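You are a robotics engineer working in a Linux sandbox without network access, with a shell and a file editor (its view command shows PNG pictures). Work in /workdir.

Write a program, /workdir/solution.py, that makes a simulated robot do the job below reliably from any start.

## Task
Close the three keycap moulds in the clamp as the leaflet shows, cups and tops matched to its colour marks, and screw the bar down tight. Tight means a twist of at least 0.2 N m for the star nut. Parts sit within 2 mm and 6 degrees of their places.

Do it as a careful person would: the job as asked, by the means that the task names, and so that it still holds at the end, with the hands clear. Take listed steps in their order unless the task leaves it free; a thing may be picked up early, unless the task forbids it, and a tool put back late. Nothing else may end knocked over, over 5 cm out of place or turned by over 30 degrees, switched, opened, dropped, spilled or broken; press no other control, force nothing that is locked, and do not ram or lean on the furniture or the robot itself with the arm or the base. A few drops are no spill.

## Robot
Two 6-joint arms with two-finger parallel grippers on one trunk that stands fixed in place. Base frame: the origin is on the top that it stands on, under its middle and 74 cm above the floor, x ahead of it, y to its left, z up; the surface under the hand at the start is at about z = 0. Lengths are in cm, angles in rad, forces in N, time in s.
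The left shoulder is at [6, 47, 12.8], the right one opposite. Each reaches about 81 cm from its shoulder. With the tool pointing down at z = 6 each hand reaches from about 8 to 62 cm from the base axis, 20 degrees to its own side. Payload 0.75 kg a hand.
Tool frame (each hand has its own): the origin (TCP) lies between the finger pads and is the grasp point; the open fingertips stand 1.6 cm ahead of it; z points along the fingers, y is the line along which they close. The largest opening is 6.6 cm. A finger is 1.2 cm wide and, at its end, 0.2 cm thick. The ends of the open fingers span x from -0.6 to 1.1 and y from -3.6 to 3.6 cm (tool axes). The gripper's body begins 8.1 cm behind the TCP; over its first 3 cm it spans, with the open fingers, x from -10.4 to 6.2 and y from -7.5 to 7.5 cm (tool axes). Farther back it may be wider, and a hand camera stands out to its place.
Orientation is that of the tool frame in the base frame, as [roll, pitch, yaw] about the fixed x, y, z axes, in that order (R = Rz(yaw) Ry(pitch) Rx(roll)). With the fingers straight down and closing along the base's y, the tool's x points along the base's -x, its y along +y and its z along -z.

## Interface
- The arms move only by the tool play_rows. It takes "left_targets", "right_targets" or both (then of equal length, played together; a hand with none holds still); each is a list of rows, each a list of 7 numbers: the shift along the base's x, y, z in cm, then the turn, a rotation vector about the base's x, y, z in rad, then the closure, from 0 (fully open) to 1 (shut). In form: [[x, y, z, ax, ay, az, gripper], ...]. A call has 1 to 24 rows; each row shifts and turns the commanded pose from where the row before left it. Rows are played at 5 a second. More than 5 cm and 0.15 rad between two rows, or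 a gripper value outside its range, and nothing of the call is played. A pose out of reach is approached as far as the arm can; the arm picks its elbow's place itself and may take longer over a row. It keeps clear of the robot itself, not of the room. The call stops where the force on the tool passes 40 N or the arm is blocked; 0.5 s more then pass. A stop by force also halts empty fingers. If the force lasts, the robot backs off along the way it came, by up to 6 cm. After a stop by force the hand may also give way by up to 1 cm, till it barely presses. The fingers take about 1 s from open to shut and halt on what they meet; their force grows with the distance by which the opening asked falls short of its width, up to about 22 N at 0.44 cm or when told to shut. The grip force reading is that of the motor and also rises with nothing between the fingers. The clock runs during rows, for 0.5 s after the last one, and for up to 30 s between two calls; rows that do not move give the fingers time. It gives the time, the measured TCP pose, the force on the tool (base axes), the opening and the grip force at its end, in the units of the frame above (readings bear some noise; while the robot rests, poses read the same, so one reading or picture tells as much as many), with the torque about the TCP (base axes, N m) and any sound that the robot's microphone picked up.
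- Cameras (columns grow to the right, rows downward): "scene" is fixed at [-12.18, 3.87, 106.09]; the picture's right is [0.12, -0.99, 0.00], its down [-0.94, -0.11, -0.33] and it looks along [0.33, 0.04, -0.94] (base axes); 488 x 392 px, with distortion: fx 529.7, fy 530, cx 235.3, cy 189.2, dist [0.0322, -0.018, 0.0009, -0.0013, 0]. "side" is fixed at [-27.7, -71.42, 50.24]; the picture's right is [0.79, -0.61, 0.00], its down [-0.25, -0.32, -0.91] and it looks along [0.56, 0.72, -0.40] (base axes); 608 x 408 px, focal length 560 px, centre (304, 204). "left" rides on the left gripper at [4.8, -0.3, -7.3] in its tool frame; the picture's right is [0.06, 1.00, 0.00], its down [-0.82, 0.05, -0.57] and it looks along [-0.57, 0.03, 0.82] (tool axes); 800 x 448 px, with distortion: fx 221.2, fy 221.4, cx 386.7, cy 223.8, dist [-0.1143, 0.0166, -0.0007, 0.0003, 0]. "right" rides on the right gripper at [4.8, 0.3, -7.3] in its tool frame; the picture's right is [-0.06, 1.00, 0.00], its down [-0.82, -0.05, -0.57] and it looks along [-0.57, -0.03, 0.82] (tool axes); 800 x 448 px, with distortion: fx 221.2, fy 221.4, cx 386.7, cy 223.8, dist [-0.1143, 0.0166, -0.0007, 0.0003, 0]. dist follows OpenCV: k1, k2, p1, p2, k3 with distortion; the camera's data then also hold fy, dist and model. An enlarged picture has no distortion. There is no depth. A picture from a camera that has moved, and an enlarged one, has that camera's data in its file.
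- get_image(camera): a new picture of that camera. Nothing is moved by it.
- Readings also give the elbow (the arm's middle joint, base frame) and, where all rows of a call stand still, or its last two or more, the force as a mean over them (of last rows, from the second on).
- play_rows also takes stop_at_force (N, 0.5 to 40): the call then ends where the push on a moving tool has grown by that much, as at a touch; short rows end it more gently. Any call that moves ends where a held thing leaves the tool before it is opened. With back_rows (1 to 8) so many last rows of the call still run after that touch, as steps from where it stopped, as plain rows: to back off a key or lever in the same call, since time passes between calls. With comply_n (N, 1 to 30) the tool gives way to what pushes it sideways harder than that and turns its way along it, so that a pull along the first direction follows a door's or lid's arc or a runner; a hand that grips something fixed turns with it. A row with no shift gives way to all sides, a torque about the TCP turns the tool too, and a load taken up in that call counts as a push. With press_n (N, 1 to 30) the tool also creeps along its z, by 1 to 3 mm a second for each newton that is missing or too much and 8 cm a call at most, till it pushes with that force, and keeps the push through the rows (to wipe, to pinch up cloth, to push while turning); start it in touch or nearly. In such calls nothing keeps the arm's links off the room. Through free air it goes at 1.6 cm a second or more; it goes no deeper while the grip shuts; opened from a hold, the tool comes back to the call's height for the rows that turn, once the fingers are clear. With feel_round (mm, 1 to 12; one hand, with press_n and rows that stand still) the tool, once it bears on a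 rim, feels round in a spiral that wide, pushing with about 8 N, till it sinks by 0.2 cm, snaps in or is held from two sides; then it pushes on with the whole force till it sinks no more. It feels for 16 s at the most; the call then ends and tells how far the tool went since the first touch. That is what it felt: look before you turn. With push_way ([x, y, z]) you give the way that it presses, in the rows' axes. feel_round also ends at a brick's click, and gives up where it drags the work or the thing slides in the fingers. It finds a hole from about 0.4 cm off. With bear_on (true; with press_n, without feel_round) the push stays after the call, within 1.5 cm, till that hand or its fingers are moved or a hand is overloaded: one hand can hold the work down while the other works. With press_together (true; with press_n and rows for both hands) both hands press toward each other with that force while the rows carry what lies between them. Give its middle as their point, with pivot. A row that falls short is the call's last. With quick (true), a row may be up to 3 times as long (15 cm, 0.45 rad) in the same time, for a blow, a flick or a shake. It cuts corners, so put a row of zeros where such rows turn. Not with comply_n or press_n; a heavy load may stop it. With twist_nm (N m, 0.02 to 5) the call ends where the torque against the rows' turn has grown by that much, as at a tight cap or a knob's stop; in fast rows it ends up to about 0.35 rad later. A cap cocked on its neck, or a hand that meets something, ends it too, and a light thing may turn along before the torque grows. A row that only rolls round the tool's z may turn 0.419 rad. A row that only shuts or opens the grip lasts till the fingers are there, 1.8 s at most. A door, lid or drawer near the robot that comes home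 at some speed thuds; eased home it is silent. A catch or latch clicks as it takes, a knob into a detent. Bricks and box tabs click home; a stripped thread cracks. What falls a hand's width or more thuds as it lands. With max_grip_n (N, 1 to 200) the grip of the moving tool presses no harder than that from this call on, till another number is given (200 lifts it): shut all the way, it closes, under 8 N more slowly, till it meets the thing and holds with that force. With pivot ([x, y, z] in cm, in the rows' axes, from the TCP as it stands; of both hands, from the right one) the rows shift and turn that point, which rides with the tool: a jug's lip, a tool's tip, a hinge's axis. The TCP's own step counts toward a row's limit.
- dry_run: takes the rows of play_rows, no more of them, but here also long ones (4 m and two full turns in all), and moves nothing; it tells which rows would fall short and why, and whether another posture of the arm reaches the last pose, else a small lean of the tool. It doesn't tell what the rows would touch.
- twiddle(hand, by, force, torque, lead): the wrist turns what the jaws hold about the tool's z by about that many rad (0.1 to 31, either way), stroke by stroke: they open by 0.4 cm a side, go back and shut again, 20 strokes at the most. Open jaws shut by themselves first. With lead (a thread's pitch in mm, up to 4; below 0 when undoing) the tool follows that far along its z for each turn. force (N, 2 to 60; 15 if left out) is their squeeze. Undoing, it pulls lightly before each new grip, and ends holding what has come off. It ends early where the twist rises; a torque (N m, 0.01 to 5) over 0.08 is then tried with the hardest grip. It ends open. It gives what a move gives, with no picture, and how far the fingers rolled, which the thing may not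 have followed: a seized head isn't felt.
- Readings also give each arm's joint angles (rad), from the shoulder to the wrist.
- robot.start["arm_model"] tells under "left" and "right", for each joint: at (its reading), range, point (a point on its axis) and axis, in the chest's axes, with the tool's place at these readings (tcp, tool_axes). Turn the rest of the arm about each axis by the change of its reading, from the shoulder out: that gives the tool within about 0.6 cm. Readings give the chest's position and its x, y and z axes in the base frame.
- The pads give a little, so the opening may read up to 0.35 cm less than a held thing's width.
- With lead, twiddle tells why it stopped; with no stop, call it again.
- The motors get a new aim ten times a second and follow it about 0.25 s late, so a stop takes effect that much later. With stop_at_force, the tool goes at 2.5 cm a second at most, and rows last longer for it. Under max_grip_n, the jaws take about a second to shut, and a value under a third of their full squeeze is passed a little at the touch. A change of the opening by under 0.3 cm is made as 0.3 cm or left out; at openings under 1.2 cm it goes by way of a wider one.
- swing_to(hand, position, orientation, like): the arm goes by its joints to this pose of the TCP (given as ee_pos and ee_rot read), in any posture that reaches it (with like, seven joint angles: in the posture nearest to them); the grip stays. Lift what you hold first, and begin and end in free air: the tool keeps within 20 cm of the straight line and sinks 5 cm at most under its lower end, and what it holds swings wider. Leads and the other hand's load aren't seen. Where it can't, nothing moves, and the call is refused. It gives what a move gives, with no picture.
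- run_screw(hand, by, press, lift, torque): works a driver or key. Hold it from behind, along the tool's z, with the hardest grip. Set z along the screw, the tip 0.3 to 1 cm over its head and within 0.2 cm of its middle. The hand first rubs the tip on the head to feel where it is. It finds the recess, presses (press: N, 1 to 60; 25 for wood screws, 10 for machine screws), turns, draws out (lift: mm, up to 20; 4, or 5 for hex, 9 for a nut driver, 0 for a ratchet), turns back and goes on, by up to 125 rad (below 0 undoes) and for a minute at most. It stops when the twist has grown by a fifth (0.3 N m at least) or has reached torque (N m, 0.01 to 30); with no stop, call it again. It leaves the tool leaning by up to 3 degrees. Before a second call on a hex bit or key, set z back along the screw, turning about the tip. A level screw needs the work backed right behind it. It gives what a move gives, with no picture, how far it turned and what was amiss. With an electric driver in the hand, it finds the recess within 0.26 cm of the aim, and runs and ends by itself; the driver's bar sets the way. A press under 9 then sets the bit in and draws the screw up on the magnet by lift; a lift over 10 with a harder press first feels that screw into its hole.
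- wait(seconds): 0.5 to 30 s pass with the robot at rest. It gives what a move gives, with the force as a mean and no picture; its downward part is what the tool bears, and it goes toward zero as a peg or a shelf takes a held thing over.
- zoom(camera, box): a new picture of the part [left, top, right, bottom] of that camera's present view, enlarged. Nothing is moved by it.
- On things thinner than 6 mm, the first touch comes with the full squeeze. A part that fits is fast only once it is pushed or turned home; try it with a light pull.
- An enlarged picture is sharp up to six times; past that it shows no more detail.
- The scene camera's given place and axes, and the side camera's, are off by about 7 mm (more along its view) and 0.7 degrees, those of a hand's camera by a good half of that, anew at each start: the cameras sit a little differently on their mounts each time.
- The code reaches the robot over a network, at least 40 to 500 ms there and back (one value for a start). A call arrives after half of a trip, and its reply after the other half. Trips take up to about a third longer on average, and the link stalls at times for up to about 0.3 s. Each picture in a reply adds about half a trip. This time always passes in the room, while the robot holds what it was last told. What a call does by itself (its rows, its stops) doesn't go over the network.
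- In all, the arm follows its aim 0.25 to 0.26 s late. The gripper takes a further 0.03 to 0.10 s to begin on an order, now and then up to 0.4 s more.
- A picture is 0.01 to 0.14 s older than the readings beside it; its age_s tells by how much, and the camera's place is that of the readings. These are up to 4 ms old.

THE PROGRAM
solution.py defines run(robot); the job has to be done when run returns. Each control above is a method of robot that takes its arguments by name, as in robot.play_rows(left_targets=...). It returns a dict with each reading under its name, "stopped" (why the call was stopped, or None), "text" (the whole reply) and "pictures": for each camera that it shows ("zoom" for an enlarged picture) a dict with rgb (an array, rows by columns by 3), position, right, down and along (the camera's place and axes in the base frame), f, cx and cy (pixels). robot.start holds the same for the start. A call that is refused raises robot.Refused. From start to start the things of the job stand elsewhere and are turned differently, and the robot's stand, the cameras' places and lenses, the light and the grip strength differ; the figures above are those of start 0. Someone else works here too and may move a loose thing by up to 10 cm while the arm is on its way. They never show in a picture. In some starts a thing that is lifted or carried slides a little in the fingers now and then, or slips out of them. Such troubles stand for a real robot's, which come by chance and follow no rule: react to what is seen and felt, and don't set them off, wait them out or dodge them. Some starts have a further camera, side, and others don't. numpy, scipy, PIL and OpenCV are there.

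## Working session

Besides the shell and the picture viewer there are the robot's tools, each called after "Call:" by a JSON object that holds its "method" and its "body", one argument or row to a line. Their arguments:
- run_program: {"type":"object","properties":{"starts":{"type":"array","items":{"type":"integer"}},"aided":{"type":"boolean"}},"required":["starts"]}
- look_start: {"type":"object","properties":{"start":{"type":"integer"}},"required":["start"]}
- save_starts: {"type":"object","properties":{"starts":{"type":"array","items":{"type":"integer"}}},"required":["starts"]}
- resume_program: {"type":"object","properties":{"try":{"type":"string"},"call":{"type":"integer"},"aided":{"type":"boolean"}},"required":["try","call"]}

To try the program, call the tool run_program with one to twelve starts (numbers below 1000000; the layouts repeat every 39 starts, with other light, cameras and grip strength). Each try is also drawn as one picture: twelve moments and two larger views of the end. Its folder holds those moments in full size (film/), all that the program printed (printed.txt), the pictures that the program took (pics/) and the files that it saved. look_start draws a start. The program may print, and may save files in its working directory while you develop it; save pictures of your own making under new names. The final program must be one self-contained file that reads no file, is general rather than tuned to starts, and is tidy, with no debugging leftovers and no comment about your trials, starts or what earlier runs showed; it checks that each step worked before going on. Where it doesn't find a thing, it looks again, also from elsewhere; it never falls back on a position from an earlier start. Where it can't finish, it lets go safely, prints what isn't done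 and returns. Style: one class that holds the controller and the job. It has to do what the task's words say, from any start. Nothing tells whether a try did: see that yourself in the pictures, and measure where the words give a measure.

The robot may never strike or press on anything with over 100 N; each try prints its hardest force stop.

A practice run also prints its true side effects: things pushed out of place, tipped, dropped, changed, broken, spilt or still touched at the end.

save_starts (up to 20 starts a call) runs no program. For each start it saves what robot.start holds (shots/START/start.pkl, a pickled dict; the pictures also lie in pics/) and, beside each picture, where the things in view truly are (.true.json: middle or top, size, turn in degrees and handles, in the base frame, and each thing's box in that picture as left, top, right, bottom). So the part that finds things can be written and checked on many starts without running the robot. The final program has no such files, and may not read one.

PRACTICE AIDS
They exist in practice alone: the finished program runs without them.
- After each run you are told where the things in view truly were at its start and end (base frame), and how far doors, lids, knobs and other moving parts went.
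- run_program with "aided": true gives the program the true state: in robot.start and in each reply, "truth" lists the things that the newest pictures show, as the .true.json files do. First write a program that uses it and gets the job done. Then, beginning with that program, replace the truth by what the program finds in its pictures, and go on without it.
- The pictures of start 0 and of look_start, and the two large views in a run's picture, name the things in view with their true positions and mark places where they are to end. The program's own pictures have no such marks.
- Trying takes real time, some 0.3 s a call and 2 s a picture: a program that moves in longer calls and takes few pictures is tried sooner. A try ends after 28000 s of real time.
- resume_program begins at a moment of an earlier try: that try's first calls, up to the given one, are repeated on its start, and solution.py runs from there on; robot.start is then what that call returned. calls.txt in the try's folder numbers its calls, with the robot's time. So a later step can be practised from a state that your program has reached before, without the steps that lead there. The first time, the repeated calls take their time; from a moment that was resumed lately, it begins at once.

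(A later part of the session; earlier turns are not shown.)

```bash
cd /workdir && cat dev/build.sh dev/full.py dev/lg.sh dev/x31.py; cat src/i_nuts.py src/j_job.py src/z_run.py
```

```text
#!/bin/bash
# build.sh [experiment file] ; without one: the final program
cd /workdir
if [ -n "$1" ]; then cat src/[a-y]_*.py dev/devtail.py "$1" > solution.py; else cat src/[a-z]_*.py | grep -v 'self.note' > solution.py; fi
python3 -m py_compile solution.py
def run(robot):
    s=Dev(Counter(robot)); s.run(); s.log('END')
#!/bin/bash
# lg.sh run [from-pattern] : compact log
sed -n "/${2:-.}/,\$p" /workdir/runs/$1/log.txt | sed -E 's/ +/ /g; s/ t=[0-9]+//; s/\[ /[/g; s/ \]/]/g; s/(#[0-9]+ sight .* n=[0-9]+ \[[^]]*\]).*/\1/' | grep -v checkpoint | cut -c1-${W:-170}
def run(robot):
    s=Dev.restore(Counter(robot),'/workdir/runs/057_start61/ck_heldcup187.pkl'); s.robot.n=187
    arm=next(a for a in s.arms if a.load); part=arm.load; entry=part.sort.entry
    note=s.note; s.note=lambda tag,*a: None if tag in('sight','hold','bearer','lower') else note(tag,*a)
    def rel(): return (s.rel(part,s.tool(arm)@arm.hold)*[10,10,10,1,1,1]).round(1)
    for off in [(0,0),(0.06,0),(-0.06,0),(0.12,0),(-0.12,0),(0.2,0),(-0.2,0),(0,0),(0.04,0),(-0.04,0)]:
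        s.hover(arm); s.aim(arm,0.4,0.0,KNOWN)
        goal=s.seating_pose(arm,s.tool(arm))@pose((*off,0))
        s.steer(arm,raised(goal,entry+0.45),0.07,0.15,0.005,tries=10)
        h=s.lower(arm,goal)
        s.log('OFF',off,'h %.2f'%h,rel(),s.force(arm))
        if h>0.4*entry:
            s.aim(arm,0.4,0.0,KNOWN); s.log('   seen',rel()); c0=s.clamp.place
            s.play(arm,[np.zeros(6)]*2,press_n=4,feel_round=2)
            s.log('   felt',rel(),s.force(arm),s.reading['text'][:260].replace('\n',' '))
        s.aim(arm,0.4,0.0,KNOWN); s.log('   seen',rel(),six(s.clamp.place))
        s.relax(arm); s.rise(arm,difference(goal,s.tool(arm))[2]+entry+2); s.check_hold(arm)

    # ------------------------------------------------------------ screwing the nuts down

    def on_nut(self, arm, nut, angle):
        """The pose of the tool on a nut, rolled so far out of the plane of its arm."""
        centre = nut.place[:3, 3] + (0, 0, 0.15)
        return upright(*centre, heading(arm.shoulder, centre) + angle) @ grip_on(nut.sort).tool

    def rolled(self, arm):
        return roll(arm.shoulder, self.tool(arm))

    def strokes_for(self, nut):
        """The arm that best turns a nut, and the rolls between which it has room to."""
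        points, options = self.obstacles([self.clamp, *self.parts]), []
        rolls = np.linspace(-2.6, 2.6, 27)
        for arm in self.arms:
            strains = [self.strain(arm, self.on_nut(arm, nut, angle), WIDEST, points, 3) for angle in rolls]
            options += [(max(strains[low:high + 1]) + 20 / (rolls[high] - rolls[low]), arm.name, rolls[high], rolls[low])
                        for low, high in combinations(range(len(rolls)), 2) if high - low > 3]
        cost, name, start, end = min(options)
        if cost == np.inf:
            raise LookupError('neither hand has room to turn a nut')
        return self.arms[name == 'right'], start, end

    def spin(self, arm, angle, pace, **options):
        """Rolls the tool about its own axis; a positive angle screws down."""
        count = int(abs(angle) / pace) + 1
        return self.play(arm, [np.r_[0, 0, 0, arm.axis * angle / count]] * count, **options)

    def sight_nut(self, arm, nut, reach=0.8):
        """Measures where the clamp has got to, and how a nut stands on its stud."""
        view = self.look_at_seat(arm, nut, self.surroundings(nut, reach))
        if not (reach < 1 and self.sight(arm, self.clamp, view, reach, 0.04, NEAR)
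                or self.sight(arm, self.clamp, view, 2.5, 0.2)):
            self.clamp.lost = True
            raise RuntimeError('the clamp is not where it was')
        places = turned_copies(nut.sort, nut.place, 1)
        found = search(self.screen(arm, view, nut), nut.sort.form, places, 0.5, ON_STUD)
        self.note('nut', view, nut, found, 'REL', self.rel(nut, found.place))
        if found.quality < 0.55:
            raise RuntimeError('a nut cannot be made out on its stud')
        nut.place = upright(*found.place[:3, 3], yaw_of(found.place))

    def go_to_nut(self, nut):
        """Brings an open hand over a nut. Gives the arm and the rolls between which its strokes go."""
        self.find(self.clamp)
        arm, start, end = self.strokes_for(nut)
        self.checkpoint(f'screw{self.robot.n}'); self.note('SCREW', arm.name, start, None, end)
        self.make_way(arm)
        self.travel(arm, raised(self.on_nut(arm, nut, start), 3))
        self.command_anew(arm)
        self.set_gap(arm, WIDEST)
        self.sight_nut(arm, nut, 2.0)
        self.steer(arm, raised(self.on_nut(arm, nut, start), 1.3), 0.3, 0.3, 0.02, tries=2)
        self.sight_nut(arm, nut)
        return arm, start, end

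    def take_nut(self, arm, nut, off_axis):
        goal = self.on_nut(arm, nut, self.rolled(arm)) @ pose((-off_axis, 0, 0))
        if not self.steer(arm, goal, 0.07, 0.12, 0.012):
            self.steer(arm, goal, 0.14, 0.16, 0.02)
        self.set_gap(arm, 0)
        self.note('shut', self.err(arm, goal), self.gap(arm), None, self.force(arm))
        if not 2.3 < self.gap(arm) < 3.1:
            raise RuntimeError('the fingers have missed a nut')

    def run_down(self, nut):
        """Spins a nut, held on the tool's axis, till it is just above the bar. A cocked nut is turned back."""
        arm, start, end = self.go_to_nut(nut)
        for _ in range(int(45 / (start - end))):
            if nut.place[2, 3] < NUT_DOWN:
                break
            self.take_nut(arm, nut, 0)
            stopped = self.spin(arm, self.rolled(arm) - end, 0.4, twist_nm=0.25)
            if stopped and nut.place[2, 3] > NUT_DOWN + 0.2:
                self.spin(arm, self.rolled(arm) - start, 0.14)
            self.note('spun', self.rolled(arm), self.gap(arm), None, self.force(arm))
            self.set_gap(arm, 5.5)
            if stopped:
                break
            self.spin(arm, self.rolled(arm) - start, 0.4)
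            self.sight_nut(arm, nut)
        self.rise(arm, 4)

    def turn_firmly(self, arm, nut, step):
        """Turns the hand by a step about the stud. Gives how far the nut went on its thread, and the twist."""
        before = yaw_of(nut.place) - yaw_of(self.clamp.place)
        x, y = map(float, nut.place[:2, 3] - self.tool(arm)[:2, 3])
        self.spin(arm, step, 0.14, pivot=[x, y, 0.0])
        twist = self.reading[f'{arm.name}_ft_torque'][2]
        self.sight_nut(arm, nut)
        gain = before - yaw_of(nut.place) + yaw_of(self.clamp.place)
        self.note('firm', step, wrap(gain - step / 2, nut.sort.period) + step / 2, None, self.gap(arm), self.force(arm), self.rolled(arm))
        return wrap(gain - step / 2, nut.sort.period) + step / 2, twist

    def tighten_one(self):
        """Gives the higher of the loose nuts a stroke, held in the middle of the pads, till the fingers slide on it.

        A nut is driven home with a push on it, and then tried without. It is tight once it has stood fast against
        the whole twist, with neither nut turning since.
        """
        nut = max((nut for nut in self.nuts if not nut.tight), key=lambda nut: (not nut.home, nut.place[2, 3]))
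        arm, _, end = self.go_to_nut(nut)
        self.take_nut(arm, nut, PAD_MIDDLE)
        lowest = self.on_nut(arm, nut, 0)[2, 3] - 0.25
        pushed = gained = slipped = twist = withstood = 0.0
        while slipped < 0.26 and self.rolled(arm) > end + 0.2:
            while not nut.home and pushed < 2.5 and self.push_on(arm) < 6 and self.tool(arm)[2, 3] > lowest:
                self.play(arm, [np.r_[0, 0, -0.3, 0, 0, 0]])
                pushed += 0.3
            step = 0.1 if nut.home else 0.16 if twist > 0.22 else 0.36
            gain, twist = self.turn_firmly(arm, nut, step)
            gained, slipped = gained + gain, slipped + step - gain
            withstood = max(withstood, twist) if gain < step / 2 else 0.0
            nut.home &= gained < 0.3
        self.play(arm, [np.r_[0, 0, pushed, 0, 0, 0]])
        self.set_gap(arm, 5.5)
        self.rise(arm, 4)
        if gained > 0.1:
            nut.home = withstood > 0 and not nut.home
            for each in self.nuts:
                each.tight = False
        else:
            nut.home = nut.tight = withstood > TIGHT + WRIST_FRICTION and nut.place[2, 3] < NUT_DOWN
        self.note('STROKE', nut.x, gained, None, slipped, withstood, nut.place[2, 3], nut.home, nut.tight)

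    # ------------------------------------------------------------ the job

    def get_ready(self):
        for arm in self.arms:
            start = self.tool(arm)
            back = upright(min(start[0, 3], 28), start[1, 3], 25) @ DOWN
            self.follow(arm, sweep_between(arm.shoulder, start, back)
                        + sweep_between(arm.shoulder, back, self.parking(arm)))
            self.calibrate(arm)
        for arm in self.arms:
            self.persist(lambda: self.anchor(arm), lambda: not self.clamp.lost, 'finding the clamp')

    def close_moulds(self):
        for group in (self.cups, self.cores, self.tops, [self.bar], self.nuts):
            for part in group:
                self.persist(lambda: self.find(part), lambda: not part.lost, f'finding a {part.sort.name}')
            if group is self.cores or group is self.nuts:
                self.share_out(group)
            for part in sorted(group, key=lambda part: self.direct_plan(part).cost):
                self.persist(lambda: self.attempt(part), lambda: part.seated, f'seating a {part.sort.name}')
                self.note('SEATED', part.sort.name); self.checkpoint(f'{part.sort.name}{self.robot.n}')

    def screw_down(self):
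        for nut in self.nuts:
            self.persist(lambda: self.run_down(nut), lambda: nut.place[2, 3] < NUT_DOWN, 'running a nut down', 4)
        self.persist(self.tighten_one, lambda: all(nut.tight for nut in self.nuts), 'tightening the nuts', 30)

    def withdraw(self):
        """Lays down what a hand still holds, and takes both hands clear."""
        self.recover()
        for arm in self.arms:
            try:
                if arm.load:
                    self.put_aside(arm)
                self.park(arm)
            except TROUBLES + (self.robot.Refused,) as trouble:
                print(f'The {arm.name} hand stays where it is: {trouble}.')
                if arm.load:
                    self.sink(arm, 0.5)
                    self.lower(arm, raised(self.tool(arm), -(self.tool(arm) @ arm.hold)[2, 3]))
                    self.let_go(arm)

    def report(self):
        left = [f'a {part.sort.name} is not in its place' for part in self.parts if not part.seated]
        left += ['a nut is not known to be tight' for nut in self.nuts if not nut.tight]
        print(f'Not done: {"; ".join(left)}.' if left else 'The moulds are closed and both nuts are tight.')

    def run(self):
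        for stage in ((self.get_ready, self.close_moulds, self.screw_down), (self.withdraw,)):
            try:
                for step in stage:
                    step()
            except TROUBLES + (self.robot.Refused,) as trouble:
                print(f'Giving up: {trouble}.')
        self.report()


def run(robot):
    MouldCloser(robot).run()
```

View /workdir/runs/061_start89/film.png

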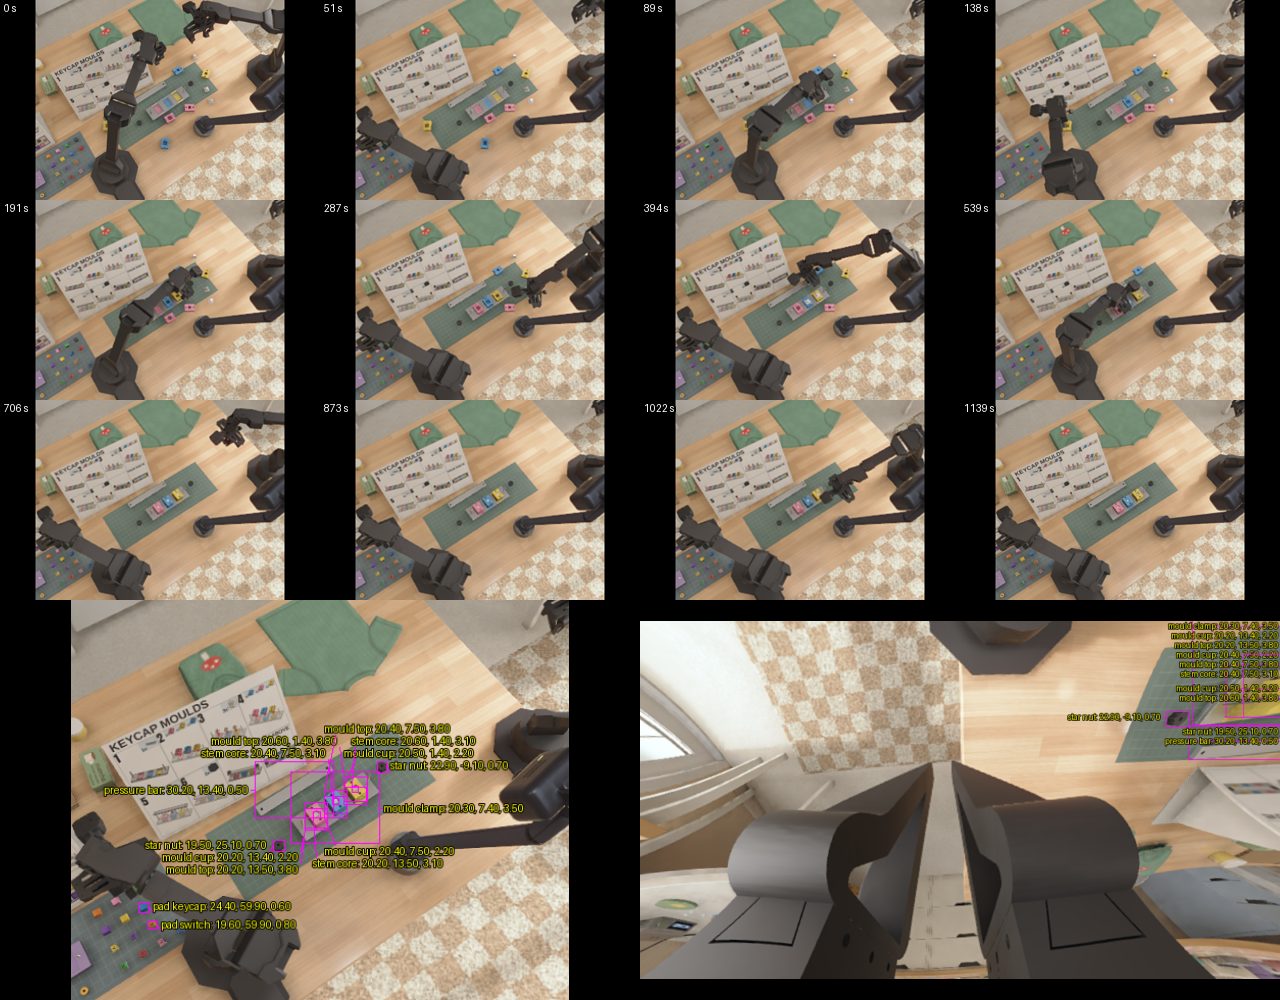

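```bash
cd /workdir && cat dev/devtail.py dev/tile.py; ls runs/061_start89/film; ls runs/061_start89/pics | grep png | tr '\n' ' '
```

```text
# ================================================================ development only
import pickle, time, sys, os
np.set_printoptions(precision=3, suppress=True, linewidth=200)
def _overlay(view, items, r=10):
    im=np.ascontiguousarray(view.rgb.astype(np.uint8)[...,::-1])
    for form,place in items:
        pts,px,nm=edges_in(view,form,place)
        if len(px)==0: continue
        off,st=steps_across(view,px,nm,5)
        o,s,sc=pick_steps(off,st,np.zeros(len(px)),1.3)
        for p,q in zip(px,sc):
            cv2.circle(im,tuple(np.rint(p*8).astype(int)),r,(0,255,0) if q>0.4 else (0,0,255),-1,cv2.LINE_AA,3)
    return im
KEEP=False
class Counter:
    def __init__(s,robot): s.r=robot; s.n=0; s.start=robot.start; s.Refused=robot.Refused
    def __getattr__(s,k):
        f=getattr(s.r,k)
        def g(**kw):
            s.n+=1; return f(**kw)
        return g
def six(M): return np.r_[M[:3,3],np.degrees(turn_of(M))].round(2)
class Dev(MouldCloser):
    def log(s,*a):
        with open('log.txt','a') as f: print(f'[{s.robot.n} t={s.reading["time"]:.0f}]',*a,file=f)
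    def note(s,tag,view=None,thing=None,found=None,*more):
        if not hasattr(found,'quality'): return s.log(tag,*[x for x in (view,thing,found,*more) if x is not None])
        s.k=getattr(s,'k',0)+1
        s.log(f'#{s.k}',tag,thing.sort.name,six(found.place),f'q={found.quality:.2f} n={found.count}',(found.spread*[10,10,10,57,57,57]).round(2),*more)
        os.makedirs('ov',exist_ok=True)
        if KEEP or found.quality<0.6: pickle.dump(dict(jpg=cv2.imencode('.jpg',view.rgb.astype(np.uint8),[1,97])[1],f=view.f,centre=view.centre,camera=view.camera,solids=view.solids,name=thing.sort.name,stack=tuple((p.sort.name,p.x+p.bearer.x,p.sort.seat+p.bearer.sort.seat) for p in s.stacked()),found=found.place,place=thing.place),open(f'ov/{s.k:03d}_{tag}_{thing.sort.name}.pkl','wb'))
        cv2.imwrite(f'ov/{s.k:03d}_{tag}_{thing.sort.name}.jpg',_overlay(view,[(STUD_ENDS if tag=='studs' else s.stack(s.stacked()) if thing is s.clamp and tag!='bearer' else next((s.held_form(a) for a in s.arms if a.load is thing),thing.sort.form),found.place)]))
    def checkpoint(s,name):
        d={k:v for k,v in s.__dict__.items() if k!='robot'}
        pickle.dump(d,open(f'ck_{name}.pkl','wb')); s.log('checkpoint',name)
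    @classmethod
    def restore(cls,robot,path):
        s=cls.__new__(cls); s.__dict__.update(pickle.load(open(path,'rb'))); s.robot=robot
        for t in [s.clamp,*s.parts]: t.sort=SORTS[t.sort.name]
        vars(s).setdefault('blanks',{n:[] for n in SORTS})
        if 'left_ee_pos' in robot.start: s.reading=robot.start
        return s
    def force(s,arm): return np.r_[s.reading[f'{arm.name}_wrist_force'],s.reading[f'{arm.name}_ft_torque']]
    def err(s,arm,goal): return (difference(goal,s.tool(arm))*[10,10,10,57.3,57.3,57.3]).round(1)
    def rel(s,part,place): return six(inverse(s.seat_of(part)@upright(yaw=s.turns_off_seat(part,place)))@place)
import sys, cv2, numpy as np
def tile(files, out, cols=2, w=None, label=True):
    ims=[cv2.imread(f) if isinstance(f,str) else f for f in files]
    if w: ims=[cv2.resize(i,(w,int(i.shape[0]*w/i.shape[1])),interpolation=cv2.INTER_AREA) for i in ims]
    H=max(i.shape[0] for i in ims); W=max(i.shape[1] for i in ims)
    rows=(len(ims)+cols-1)//cols
    o=np.zeros((rows*H,cols*W,3),np.uint8)
    for k,i in enumerate(ims):
        r,c=divmod(k,cols); o[r*H:r*H+i.shape[0],c*W:c*W+i.shape[1]]=i
        if label and isinstance(files[k],str): cv2.putText(o,files[k].split('/')[-1][:-4],(c*W+3,r*H+14),0,0.5,(0,0,255),1)
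    cv2.imwrite(out,o)
if __name__=='__main__':
    tile(sys.argv[4:],sys.argv[1],int(sys.argv[2]),int(sys.argv[3]) or None)
00_0s.png
01_51s.png
02_89s.png
03_138s.png
04_191s.png
05_287s.png
06_394s.png
07_539s.png
08_706s.png
09_873s.png
10_1022s.png
11_1139s.png
000_left.png 000_right.png 000_scene.png 000_side.png 005_zoom.png 010_zoom.png 011_zoom.png 012_zoom.png 013_zoom.png 014_zoom.png 015_zoom.png 016_zoom.png 017_zoom.png 018_zoom.png 019_zoom.png 020_zoom.png 021_zoom.png 022_zoom.png 023_zoom.png 024_zoom.png 025_zoom.png 029_zoom.png 037_zoom.png 050_zoom.png 057_zoom.png 069_zoom.png 074_zoom.png 079_zoom.png 099_zoom.png 105_zoom.png 114_zoom.png 131_zoom.png 137_zoom.png 149_zoom.png 152_zoom.png 157_zoom.png 175_zoom.png 179_zoom.png 185_zoom.png 193_zoom.png 197_zoom.png 200_zoom.png 210_zoom.png 212_zoom.png 216_zoom.png 226_zoom.png 235_zoom.png 242_zoom.png 252_zoom.png 255_zoom.png 258_zoom.png 272_zoom.png 276_zoom.png 280_zoom.png 292_zoom.png 296_zoom.png 299_zoom.png 323_zoom.png 327_zoom.png 330_zoom.png 342_zoom.png 345_zoom.png 363_zoom.png 368_zoom.png 375_zoom.png 378_zoom.png 382_zoom.png 405_zoom.png 414_zoom.png 418_zoom.png 425_zoom.png 429_zoom.png 432_zoom.png 444_zoom.png 452_zoom.png 456_zoom.png 463_zoom.png 466_zoom.png 469_zoom.png 485_zoom.png 494_zoom.png 501_zoom.png 508_zoom.png 511_zoom.png 515_zoom.png 538_zoom.png 541_zoom.png 542_zoom.png 543_zoom.png 544_zoom.png 545_zoom.png 546_zoom.png 547_zoom.png 548_zoom.png 549_zoom.png 550_zoom.png 551_zoom.png 552_zoom.png 553_zoom.png 554_zoom.png 555_zoom.png 558_zoom.png 561_zoom.png 566_zoom.png 571_zoom.png 593_zoom.png 596_zoom.png 617_zoom.png 620_zoom.png 642_zoom.png 645_zoom.png 662_zoom.png 666_zoom.png 682_zoom.png 688_zoom.png 709_zoom.png 715_zoom.png 736_zoom.png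 740_zoom.png 754_zoom.png 757_zoom.png 771_zoom.png 776_zoom.png 796_zoom.png 801_zoom.png 815_zoom.png 819_zoom.png 838_zoom.png 841_zoom.png 847_zoom.png 848_zoom.png 849_zoom.png 850_zoom.png 851_zoom.png 852_zoom.png 853_zoom.png 854_zoom.png 855_zoom.png 856_zoom.png 857_zoom.png 858_zoom.png 859_zoom.png 860_zoom.png 861_zoom.png 866_zoom.png 869_zoom.png 875_zoom.png 883_zoom.png 887_zoom.png 890_zoom.png 903_zoom.png 909_zoom.png 
```

```bash
cd /workdir && P=runs/061_start89/pics; python3 dev/tile.py /tmp/a.png 4 400 $(for n in 558 561 566 571 593 596 617 620 642 645 662 666 682 688 709 715 736 740 754 757 771 776 796 801 815 819 838 841 866 869 875 883 887 890 903 909; do echo $P/${n}_zoom.png; done); python3 dev/tile.py /tmp/b.png 5 320 $(for n in 541 542 543 544 545 546 547 548 549 550 551 552 553 554 555; do echo $P/${n}_zoom.png; done)
```

```text
(no output)
```

View /tmp/a.png

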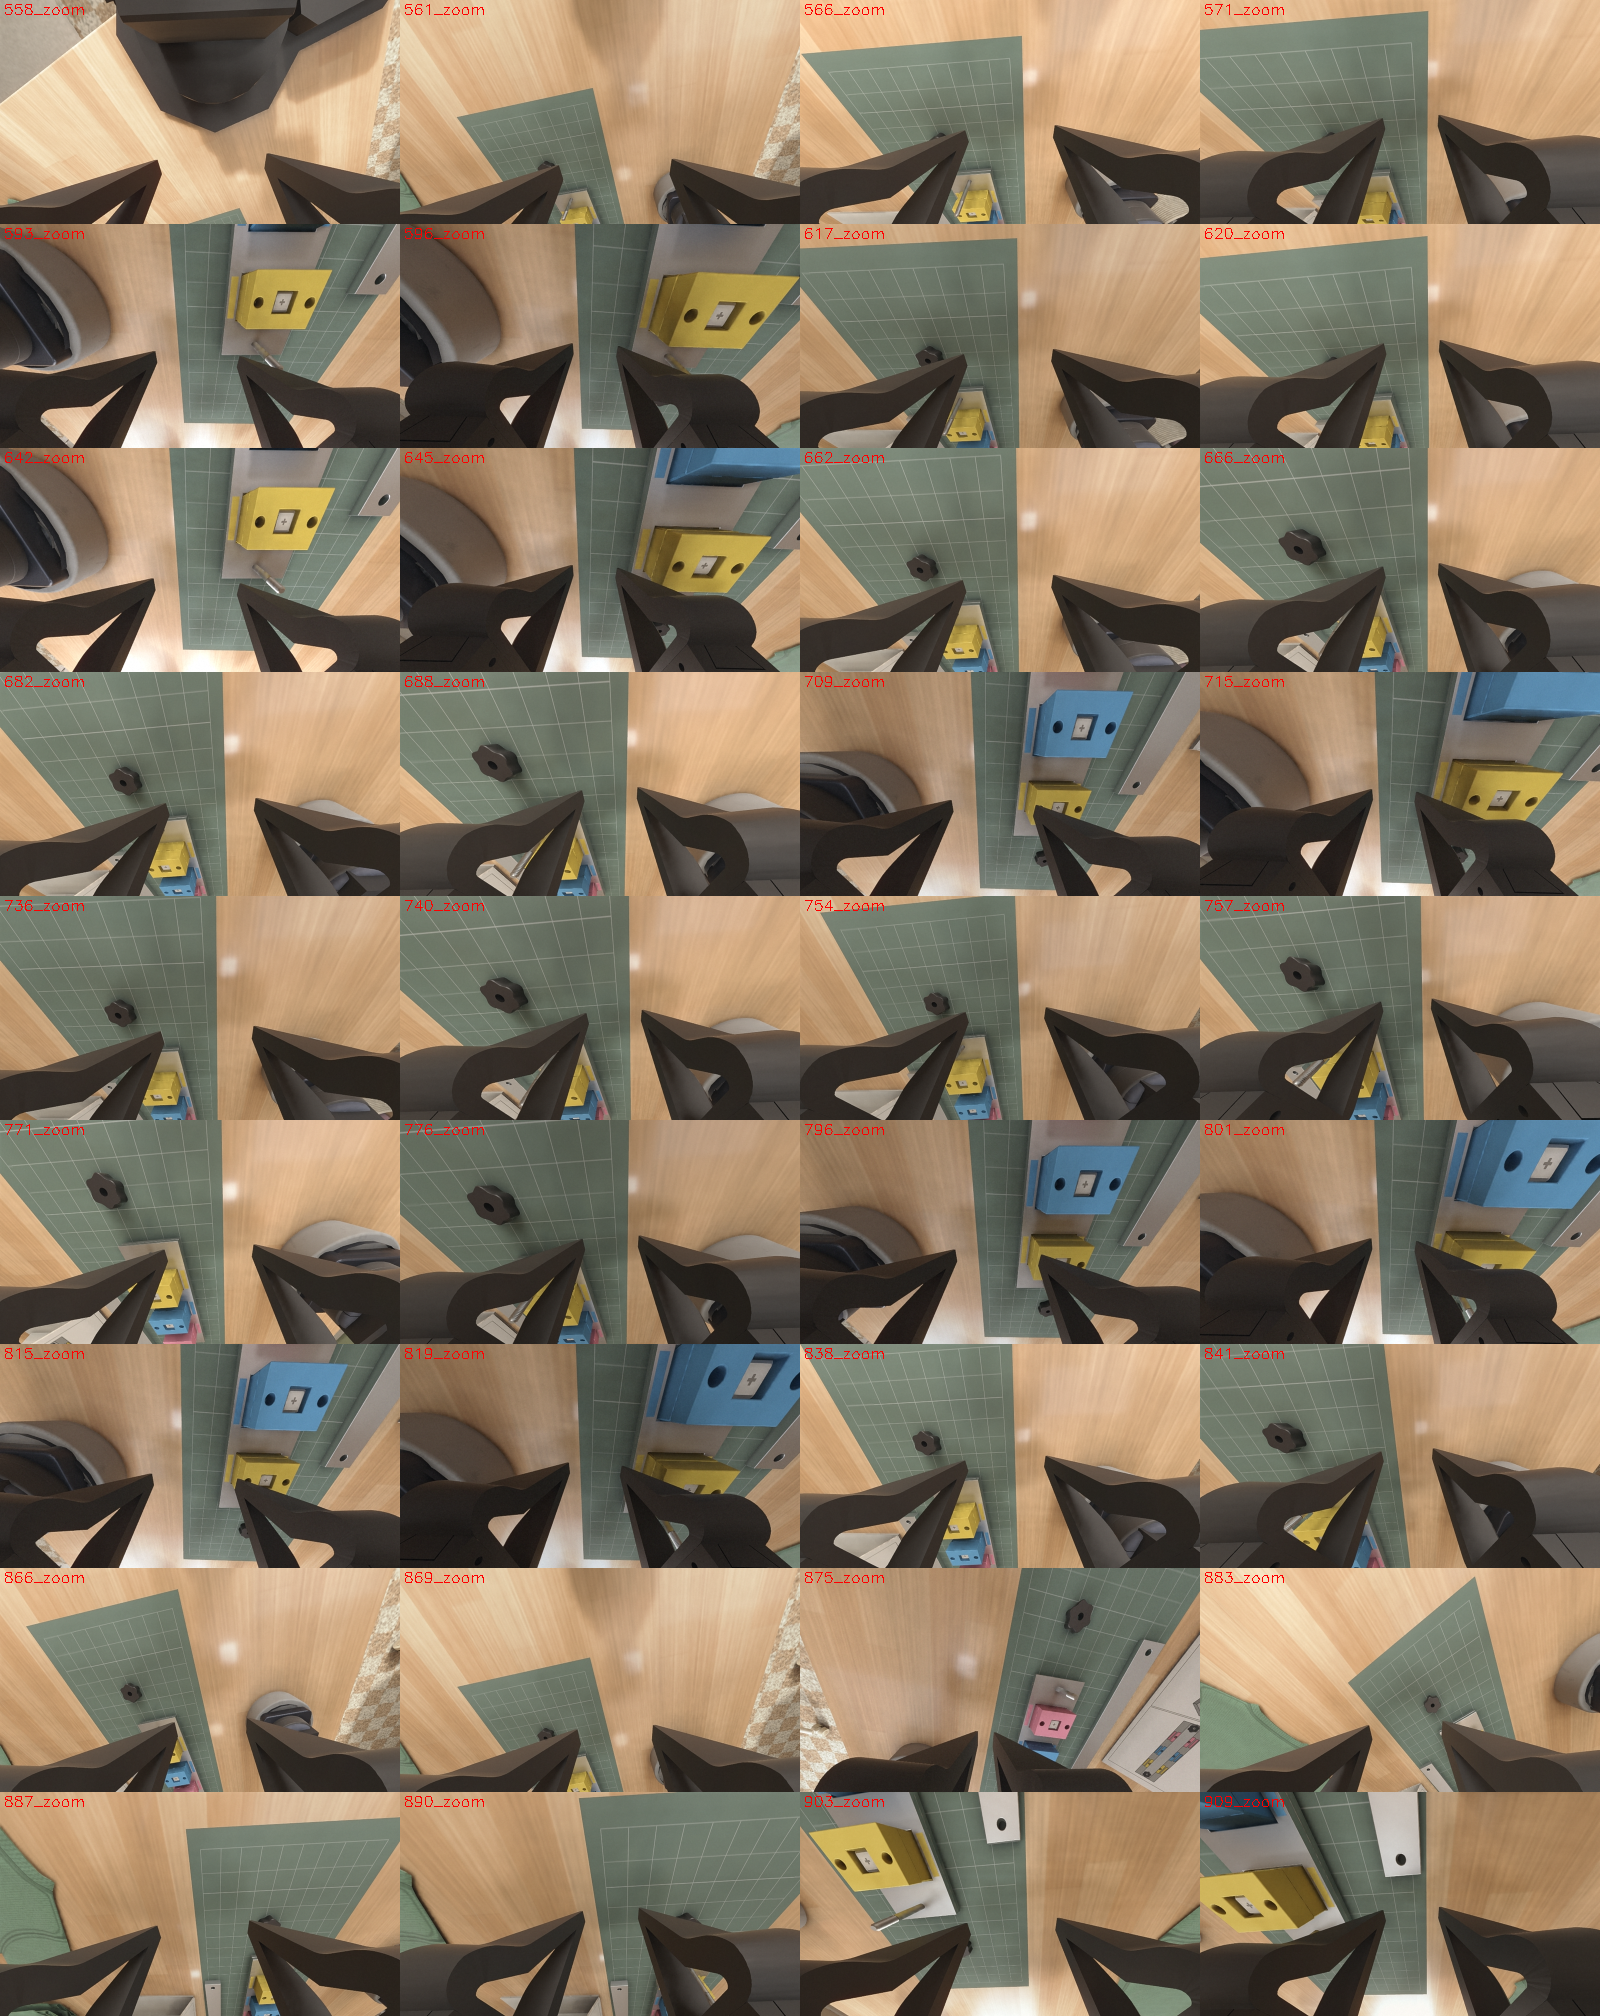

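View /tmp/b.png

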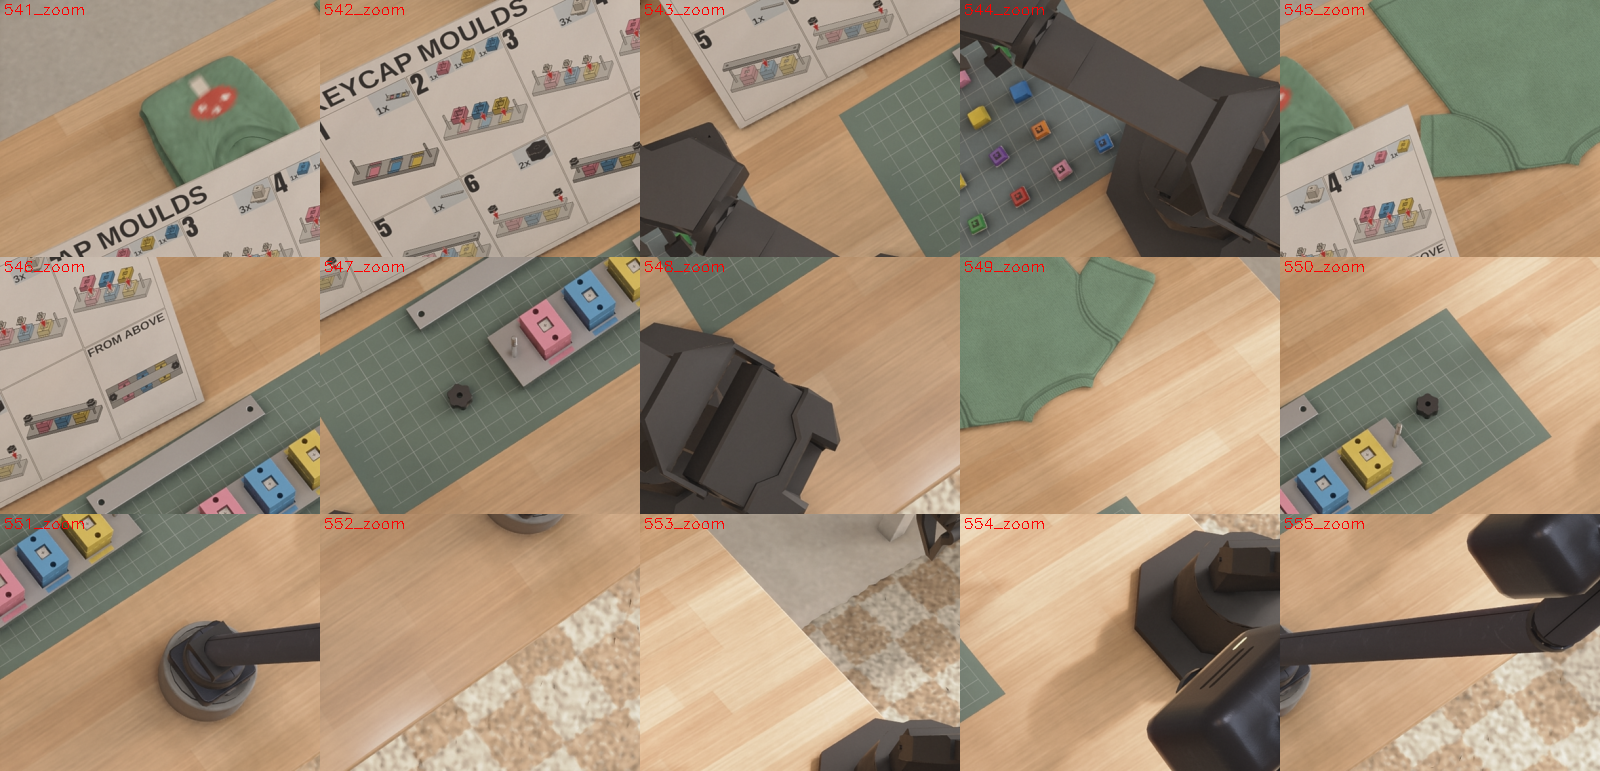

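```bash
cd /workdir && cat src/c_pictures.py src/d_finding.py; cat dev/lib.py
```

```text
# ---------------------------------------------------------------- laying shapes onto pictures

def camera_of(picture):
    axes = np.array([picture['right'], picture['down'], picture['along']]).T
    return pose(picture['position'], Rotation.from_matrix(axes).as_matrix())


def view_of(picture):
    """A picture without distortion, with its camera's pose and the solids that stand in the way."""
    rgb = np.asarray(picture['rgb'], np.float32)
    return Record(rgb=rgb, tone=np.log(cv2.GaussianBlur(rgb, (0, 0), 0.8) + 20), f=picture['f'],
                  centre=np.array([picture['cx'], picture['cy']]) - 0.5, camera=camera_of(picture), solids=[])


def project(view, points):
    local = carry(inverse(view.camera), points)
    depth = np.maximum(local[..., 2:], 0.05)
    return view.f * local[..., :2] / depth + view.centre, depth[..., 0]


def in_sight(view, points):
    pixels, depth = project(view, points)
    keep = (depth > 1) & (pixels > 3).all(axis=1) & (pixels < np.array(view.rgb.shape[1::-1]) - 4).all(axis=1)
    for planes in view.solids:
        keep[keep] = ~hidden_by(planes, view.camera[:3, 3], points[keep])
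    return keep


def edges_in(view, form, place):
    """The shape's visible edge points in a view: in the shape's frame, their pixels and normals."""
    eye = carry(inverse(place), view.camera[:3, 3])
    edges = edges_from(form, eye)
    edges = edges[in_sight(view, carry(place, edges[:, :3]))]
    edges = edges[~hides(form, eye, edges[:, :3])]
    pixels, depth = project(view, carry(place, edges[:, :3]))
    way = project(view, carry(place, edges[:, :3] + 0.01 * edges[:, 3:]))[0] - pixels
    keep = np.linalg.norm(way, axis=1) * depth / view.f > 0.003
    return edges[keep, :3], pixels[keep], unit(way[keep])[:, ::-1] * [1, -1]


def steps_across(view, pixels, normals, reach):
    """Where the colour steps along each normal: the offsets (px) and the strengths (0 where none)."""
    offsets = np.arange(-reach - 1, reach + 2)
    line = pixels[:, None] + offsets[:, None] * normals[:, None]
    profile = 0
    for side in (-2, 0, 2):
        at = (line + side * normals[:, None, ::-1] * [1, -1]).astype(np.float32)
        profile = profile + cv2.remap(view.tone, at, None, cv2.INTER_LINEAR, borderMode=cv2.BORDER_REPLICATE) / 3
    slope = np.linalg.norm(profile[:, 2:] - profile[:, :-2], axis=2)
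    before, here, after = slope[:, :-2], slope[:, 1:-1], slope[:, 2:]
    peak = (here >= before) & (here > after)
    shift = 0.5 * (before - after) / np.minimum(before - 2 * here + after, -1e-6)
    return offsets[2:-2] + np.where(peak, shift, 0), np.where(peak, here ** 2 / (here ** 2 + 0.05 ** 2), 0)


def pick_steps(offsets, strengths, expected, width):
    score = strengths * np.exp(-0.5 * ((offsets - expected[:, None]) / width) ** 2)
    rows, best = np.arange(len(score)), score.argmax(axis=1)
    return offsets[rows, best], strengths[rows, best], score[rows, best]


def fit(views, form, place, slack, trust):
    """Moves the shape, from up to slack cm off, onto the pictures' edges. trust: the spread of the given pose."""
    axes = np.kron(np.eye(2), place[:3, :3])
    start, prior = place, axes @ np.diag(1 / np.square(trust)) @ axes.T
    normal, quality, count = prior, 0.0, 0
    for stage in (1.0, 0.6, 0.35, 0.2, 0.0, 0.0):
        found = []
        for view in views:
            points, pixels, normals = edges_in(view, form, place)
            if len(points) > 3:
                scale = view.f / np.median(project(view, carry(place, points))[1])
                width = max(stage * slack * scale, 1.3)
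                found.append((view, points, pixels, normals, width,
                              *steps_across(view, pixels, normals, int(2 * width) + 3)))
        if not found:
            return Record(place=start, quality=0.0, count=0, spread=np.array(trust))
        for _ in range(4):
            normal, pull, scores = prior.copy(), prior @ difference(start, place), []
            for view, points, pixels, normals, width, offsets, strengths in found:
                world = carry(place, points)
                now, depth = project(view, world)
                expected = ((now - pixels) * normals).sum(axis=1)
                offset, strength, score = pick_steps(offsets, strengths, expected, width)
                miss = offset - expected
                weight = strength / (1 + (miss / (0.6 * width)) ** 2) ** 2 / (2.0 * width) ** 2
                tip = -((now - view.centre) * normals).sum(axis=1)
                slope = np.c_[view.f * normals, tip] / depth[:, None] @ view.camera[:3, :3].T
                rows = np.hstack([slope, np.cross(world - place[:3, 3], slope)])
                normal += rows.T @ (rows * weight[:, None])
                pull += rows.T @ (weight * miss)
                scores.append(score)
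            place = advanced(place, np.linalg.solve(normal, pull))
            quality, count = np.concatenate(scores).mean(), sum(map(len, scores))
    return Record(place=place, quality=quality, count=count, spread=np.sqrt(np.diag(np.linalg.inv(normal))))


def edge_maps(tone, shrink):
    """How well the picture, made smaller, shows an edge in each of twelve directions."""
    small = cv2.resize(tone, None, fx=shrink, fy=shrink, interpolation=cv2.INTER_AREA)
    small = cv2.GaussianBlur(small, (0, 0), 0.7)
    dx, dy = (cv2.Sobel(small, cv2.CV_32F, i, 1 - i) / 4 for i in (1, 0))
    xx, xy, yy = (dx * dx).sum(axis=2), (dx * dy).sum(axis=2), (dy * dy).sum(axis=2)
    total = xx + yy + 0.06 ** 2
    maps = []
    for angle in np.arange(12) * np.pi / 12:
        agree = ((xx - yy) * np.cos(2 * angle) + 2 * xy * np.sin(2 * angle)) / total
        agree = np.maximum(agree, 0) ** 2 * (0.6 + 0.4 * total / (total + 0.25 ** 2))
        maps.append(cv2.GaussianBlur(agree.astype(np.float32), (0, 0), 0.8))
    return maps


def sweep(view, form, places, reach, detail=12.0, keep=3, least=20):
    """Tries each of the poses, shifted at its height by up to reach cm; gives the best few."""
    trials = [(place, *edges_in(view, form, place)) for place in places]
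    trials = [(place, carry(place, points.mean(axis=0)), pixels, normals)
              for place, points, pixels, normals in trials if len(points) >= least]
    if not trials:
        return []
    scale = view.f / project(view, trials[0][1])[1]
    shrink = min(1.0, detail / scale)
    span = int(reach * scale * shrink) + 1
    pixels = np.vstack([trial[2] for trial in trials])
    low = np.maximum(pixels.min(axis=0) - (span + 4) / shrink, 0).astype(int)
    high = (pixels.max(axis=0) + (span + 4) / shrink).astype(int)
    maps = [np.pad(each, span) for each in edge_maps(view.tone[low[1]:high[1], low[0]:high[0]], shrink)]
    limit = np.array(maps[0].shape[::-1]) - 2 * span - 1
    results, eye = [], view.camera[:3, 3]
    for place, middle, pixels, normals in trials:
        cells = np.clip(np.rint((pixels - low + 0.5) * shrink - 0.5), 0, limit).astype(int)
        bins = np.rint(np.arctan2(normals[:, 1], normals[:, 0]) * 12 / np.pi).astype(int) % 12
        marks = np.unique(np.c_[cells, bins], axis=0)
        total = sum(maps[k][v:v + 2 * span + 1, u:u + 2 * span + 1] for u, v, k in marks) / len(marks)
        v, u = np.unravel_index(total.argmax(), total.shape)
        ray = middle - eye + view.camera[:3, :2] @ (np.array([u, v]) - span) / shrink * project(view, middle)[1] / view.f
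        results.append((total[v, u], pose(eye + ray * (middle - eye)[2] / ray[2] - middle) @ place))
    results.sort(key=lambda result: -result[0])
    return [place for _, place in results[:keep]]


def slid(view, form, place, reach):
    """The pose, moved along its own x to where the picture shows its edges best."""
    points, _, normals = edges_in(view, form, place)

    def support(shift):
        pixels = project(view, carry(place, points + (shift, 0, 0)))[0]
        return pick_steps(*steps_across(view, pixels, normals, 3), np.zeros(len(points)), 1.3)[2].sum()

    return place @ pose((max(np.arange(-reach, reach, 0.04), key=support), 0, 0)) if len(points) else place


def best_of(fits):
    return max(fits, key=lambda each: each.quality)


def search(view, form, places, reach, trust, keep=3):
    """The best fit of the shape within reach of any of the poses, of which the first is the likeliest."""
    starts = sweep(view, form, places, reach, keep=keep)
    if reach > 1:
        starts = sweep(view, form, [raised(start, height) for start in starts for height in (0, -0.5, 0.5)], 1, keep=keep)
    found = best_of(fit([view], form, place, 0.2, trust) for place in [places[0], *starts])
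    if found.count and form.edges[:, 0].max() > 10:
        found = best_of([found, fit([view], form, slid(view, form, found.place, reach + 0.6), 0.1, trust)])
    return found


# ---------------------------------------------------------------- finding things on the table

def stitched(pictures):
    """One picture out of enlarged ones from the same place."""
    f = np.median([picture['f'] for picture in pictures])
    corners = np.vstack([(np.array([[0, 0], p['rgb'].shape[1::-1]]) - [p['cx'], p['cy']]) * f / p['f'] for p in pictures])
    origin, size = corners.min(axis=0), np.ptp(corners, axis=0).astype(int)
    total, weights = 0, 1e-15
    for picture in pictures:
        scale = f / picture['f']
        shift = -origin - (np.array([picture['cx'], picture['cy']]) - 0.5) * scale - 0.5
        height, width = picture['rgb'].shape[:2]
        weight = np.outer(np.bartlett(height + 2)[1:-1], np.bartlett(width + 2)[1:-1])[..., None] ** 2
        layer = np.dstack([picture['rgb'] * weight, weight]).astype(np.float32)
        layer = cv2.warpAffine(layer, np.c_[scale * np.eye(2), shift], tuple(map(int, size)))
        total, weights = total + layer[..., :3], weights + layer[..., 3:]
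    return dict(pictures[0], rgb=total / weights, f=f, cx=-origin[0], cy=-origin[1])


def spots_of(view, sort, area, number):
    """The likeliest upright poses of a sort of thing in an area (x from, x to, y from, y to) of the table."""
    detail = 3.0 if sort.radius > 5 else 6.0
    span = int(sort.radius * detail) + 2
    x, y = (np.arange(2 * int(low * detail) - 2 * span, 2 * int(high * detail) + 2 * span) / (2 * detail)
            for low, high in (area[:2], area[2:]))
    grid = np.dstack([*np.meshgrid(x, y), np.full((len(y), len(x)), sort.face)])
    pixels = project(view, grid)[0].astype(np.float32)
    maps = edge_maps(cv2.remap(view.tone, pixels, None, cv2.INTER_LINEAR, borderMode=cv2.BORDER_REPLICATE), 0.5)
    edges = sort.form.edges[(abs(sort.form.edges[:, 2] - sort.face) < 0.01) & (abs(sort.form.edges[:, 5]) < 0.1)]
    height, width = np.array(maps[0].shape) - 2 * span
    best, yaws = np.zeros((2, height, width), np.float32)
    for yaw in np.arange(0, sort.period, 1.5 / (sort.radius * detail)):
        cells = np.rint(carry(upright(yaw=yaw), edges[:, :3])[:, :2] * detail).astype(int) + span
        bins = np.rint((np.arctan2(edges[:, 4], edges[:, 3]) + yaw) * 12 / np.pi + 6).astype(int) % 12
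        marks = np.unique(np.c_[cells, bins], axis=0)
        total = sum(maps[k][v:v + height, u:u + width] for u, v, k in marks) / len(marks)
        yaws[total > best] = yaw
        best = np.maximum(best, total)
    places = []
    for _ in range(number):
        v, u = np.unravel_index(best.argmax(), best.shape)
        places.append(upright(x[2 * (u + span)] + 0.25 / detail, y[2 * (v + span)] + 0.25 / detail, 0, yaws[v, u]))
        cv2.circle(best, (int(u), int(v)), int(2.2 * detail), 0, -1)
    return places


def colour_at(view, points):
    """The brightness and the two tints, all as logarithms, of the view at these points."""
    pixels = project(view, points)[0].astype(np.float32)
    tones = cv2.remap(view.tone, pixels[None], None, cv2.INTER_LINEAR, borderMode=cv2.BORDER_REPLICATE)[0]
    red, green, blue = np.median(tones, axis=0)
    return np.array([(red + green + blue) / 3, red - green, blue - green])


def colour_of(view, sort, place):
    x, y, z = sort.patch
    return colour_at(view, carry(place, list(product((x, -x), (y, -y), [z]))))


def turned_copies(sort, place, span):
    """The pose, turned about its own upright by up to span either way."""
    step = 0.25 / sort.radius
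    count = int(min(span, sort.period / 2) / step + 0.5)
    return [place @ upright(yaw=step * k) for k in sorted(range(-count, count + 1), key=abs)]


def found_in(view, sort, form, area, guesses=()):
    """The good fits of a sort of thing in an area of the table, the best first."""
    fits, least = [], 0.61 if sort.name == 'clamp' else 0.67
    for spot in [*guesses, *spots_of(view, sort, area, {'core': 36, 'clamp': 4, 'bar': 6}.get(sort.name, 14))]:
        places = turned_copies(sort, spot, {'core': 1.0, 'clamp': 0.05}.get(sort.name, 0.0))
        reach = 3.0 if sort.name == 'clamp' else 1.0
        fits.append(search(view, form, places, reach, (1, 1, 0.5, 0.025, 0.025, 0.2), keep=2))
    return sorted((each for each in fits if each.quality > least and each.count > len(form.edges) / 8),
                  key=lambda each: -each.quality)


def leaflet_in(view):
    """The leaflet that stands behind the work, facing the robot."""
    places = [upright(x, y, 0, yaw) for x in (42, 34, 50) for y in range(-24, 49, 12)
              for yaw in np.radians(np.arange(-114, -65, 3))]
    starts = sweep(view, LEAFLET, places, 7, detail=2.0, keep=5, least=120)
    fits = [fit([view], LEAFLET, place, 0.8, (2, 2, 0.5, 0.02, 0.02, 0.1)) for place in starts]
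    return best_of(fits).place if fits and best_of(fits).quality > 0.5 else None
import glob as _g
_src=''.join(open(_f).read() for _f in sorted(_g.glob('/workdir/src/[a-z]_*.py'))); open('/tmp/all.py','w').write(_src); exec(compile(_src,'/tmp/all.py','exec')); MouldCloser.note=lambda *a:None
np.set_printoptions(precision=3, suppress=True, linewidth=200)
import pickle,json
def six(M): return np.r_[M[:3,3],np.degrees(turn_of(M))].round(2)
def load_view(p):
    d=pickle.load(open(p,'rb')); rgb=cv2.imdecode(d['jpg'],1).astype(np.float32)
    return Record(rgb=rgb,tone=np.log(cv2.GaussianBlur(rgb,(0,0),0.8)+20),**{k:d[k] for k in('f','centre','camera','solids','name','found','place')})
def load_pic(p):
    j=json.load(open(p[:-4]+'.json')); j['rgb']=cv2.imread(p)[...,::-1]; return view_of(j)
def overlay(view, items, r=10):
    im=np.ascontiguousarray(view.rgb.astype(np.uint8)[...,::-1])
    for form,place in items:
        pts,px,nm=edges_in(view,form,place)
        if len(px)==0: continue
        off,st=steps_across(view,px,nm,5)
        o,s,sc=pick_steps(off,st,np.zeros(len(px)),1.3)
        for p,q in zip(px,sc):
            cv2.circle(im,tuple(np.rint(p*8).astype(int)),r,(0,255,0) if q>0.4 else (0,0,255),-1,cv2.LINE_AA,3)
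    return im
```

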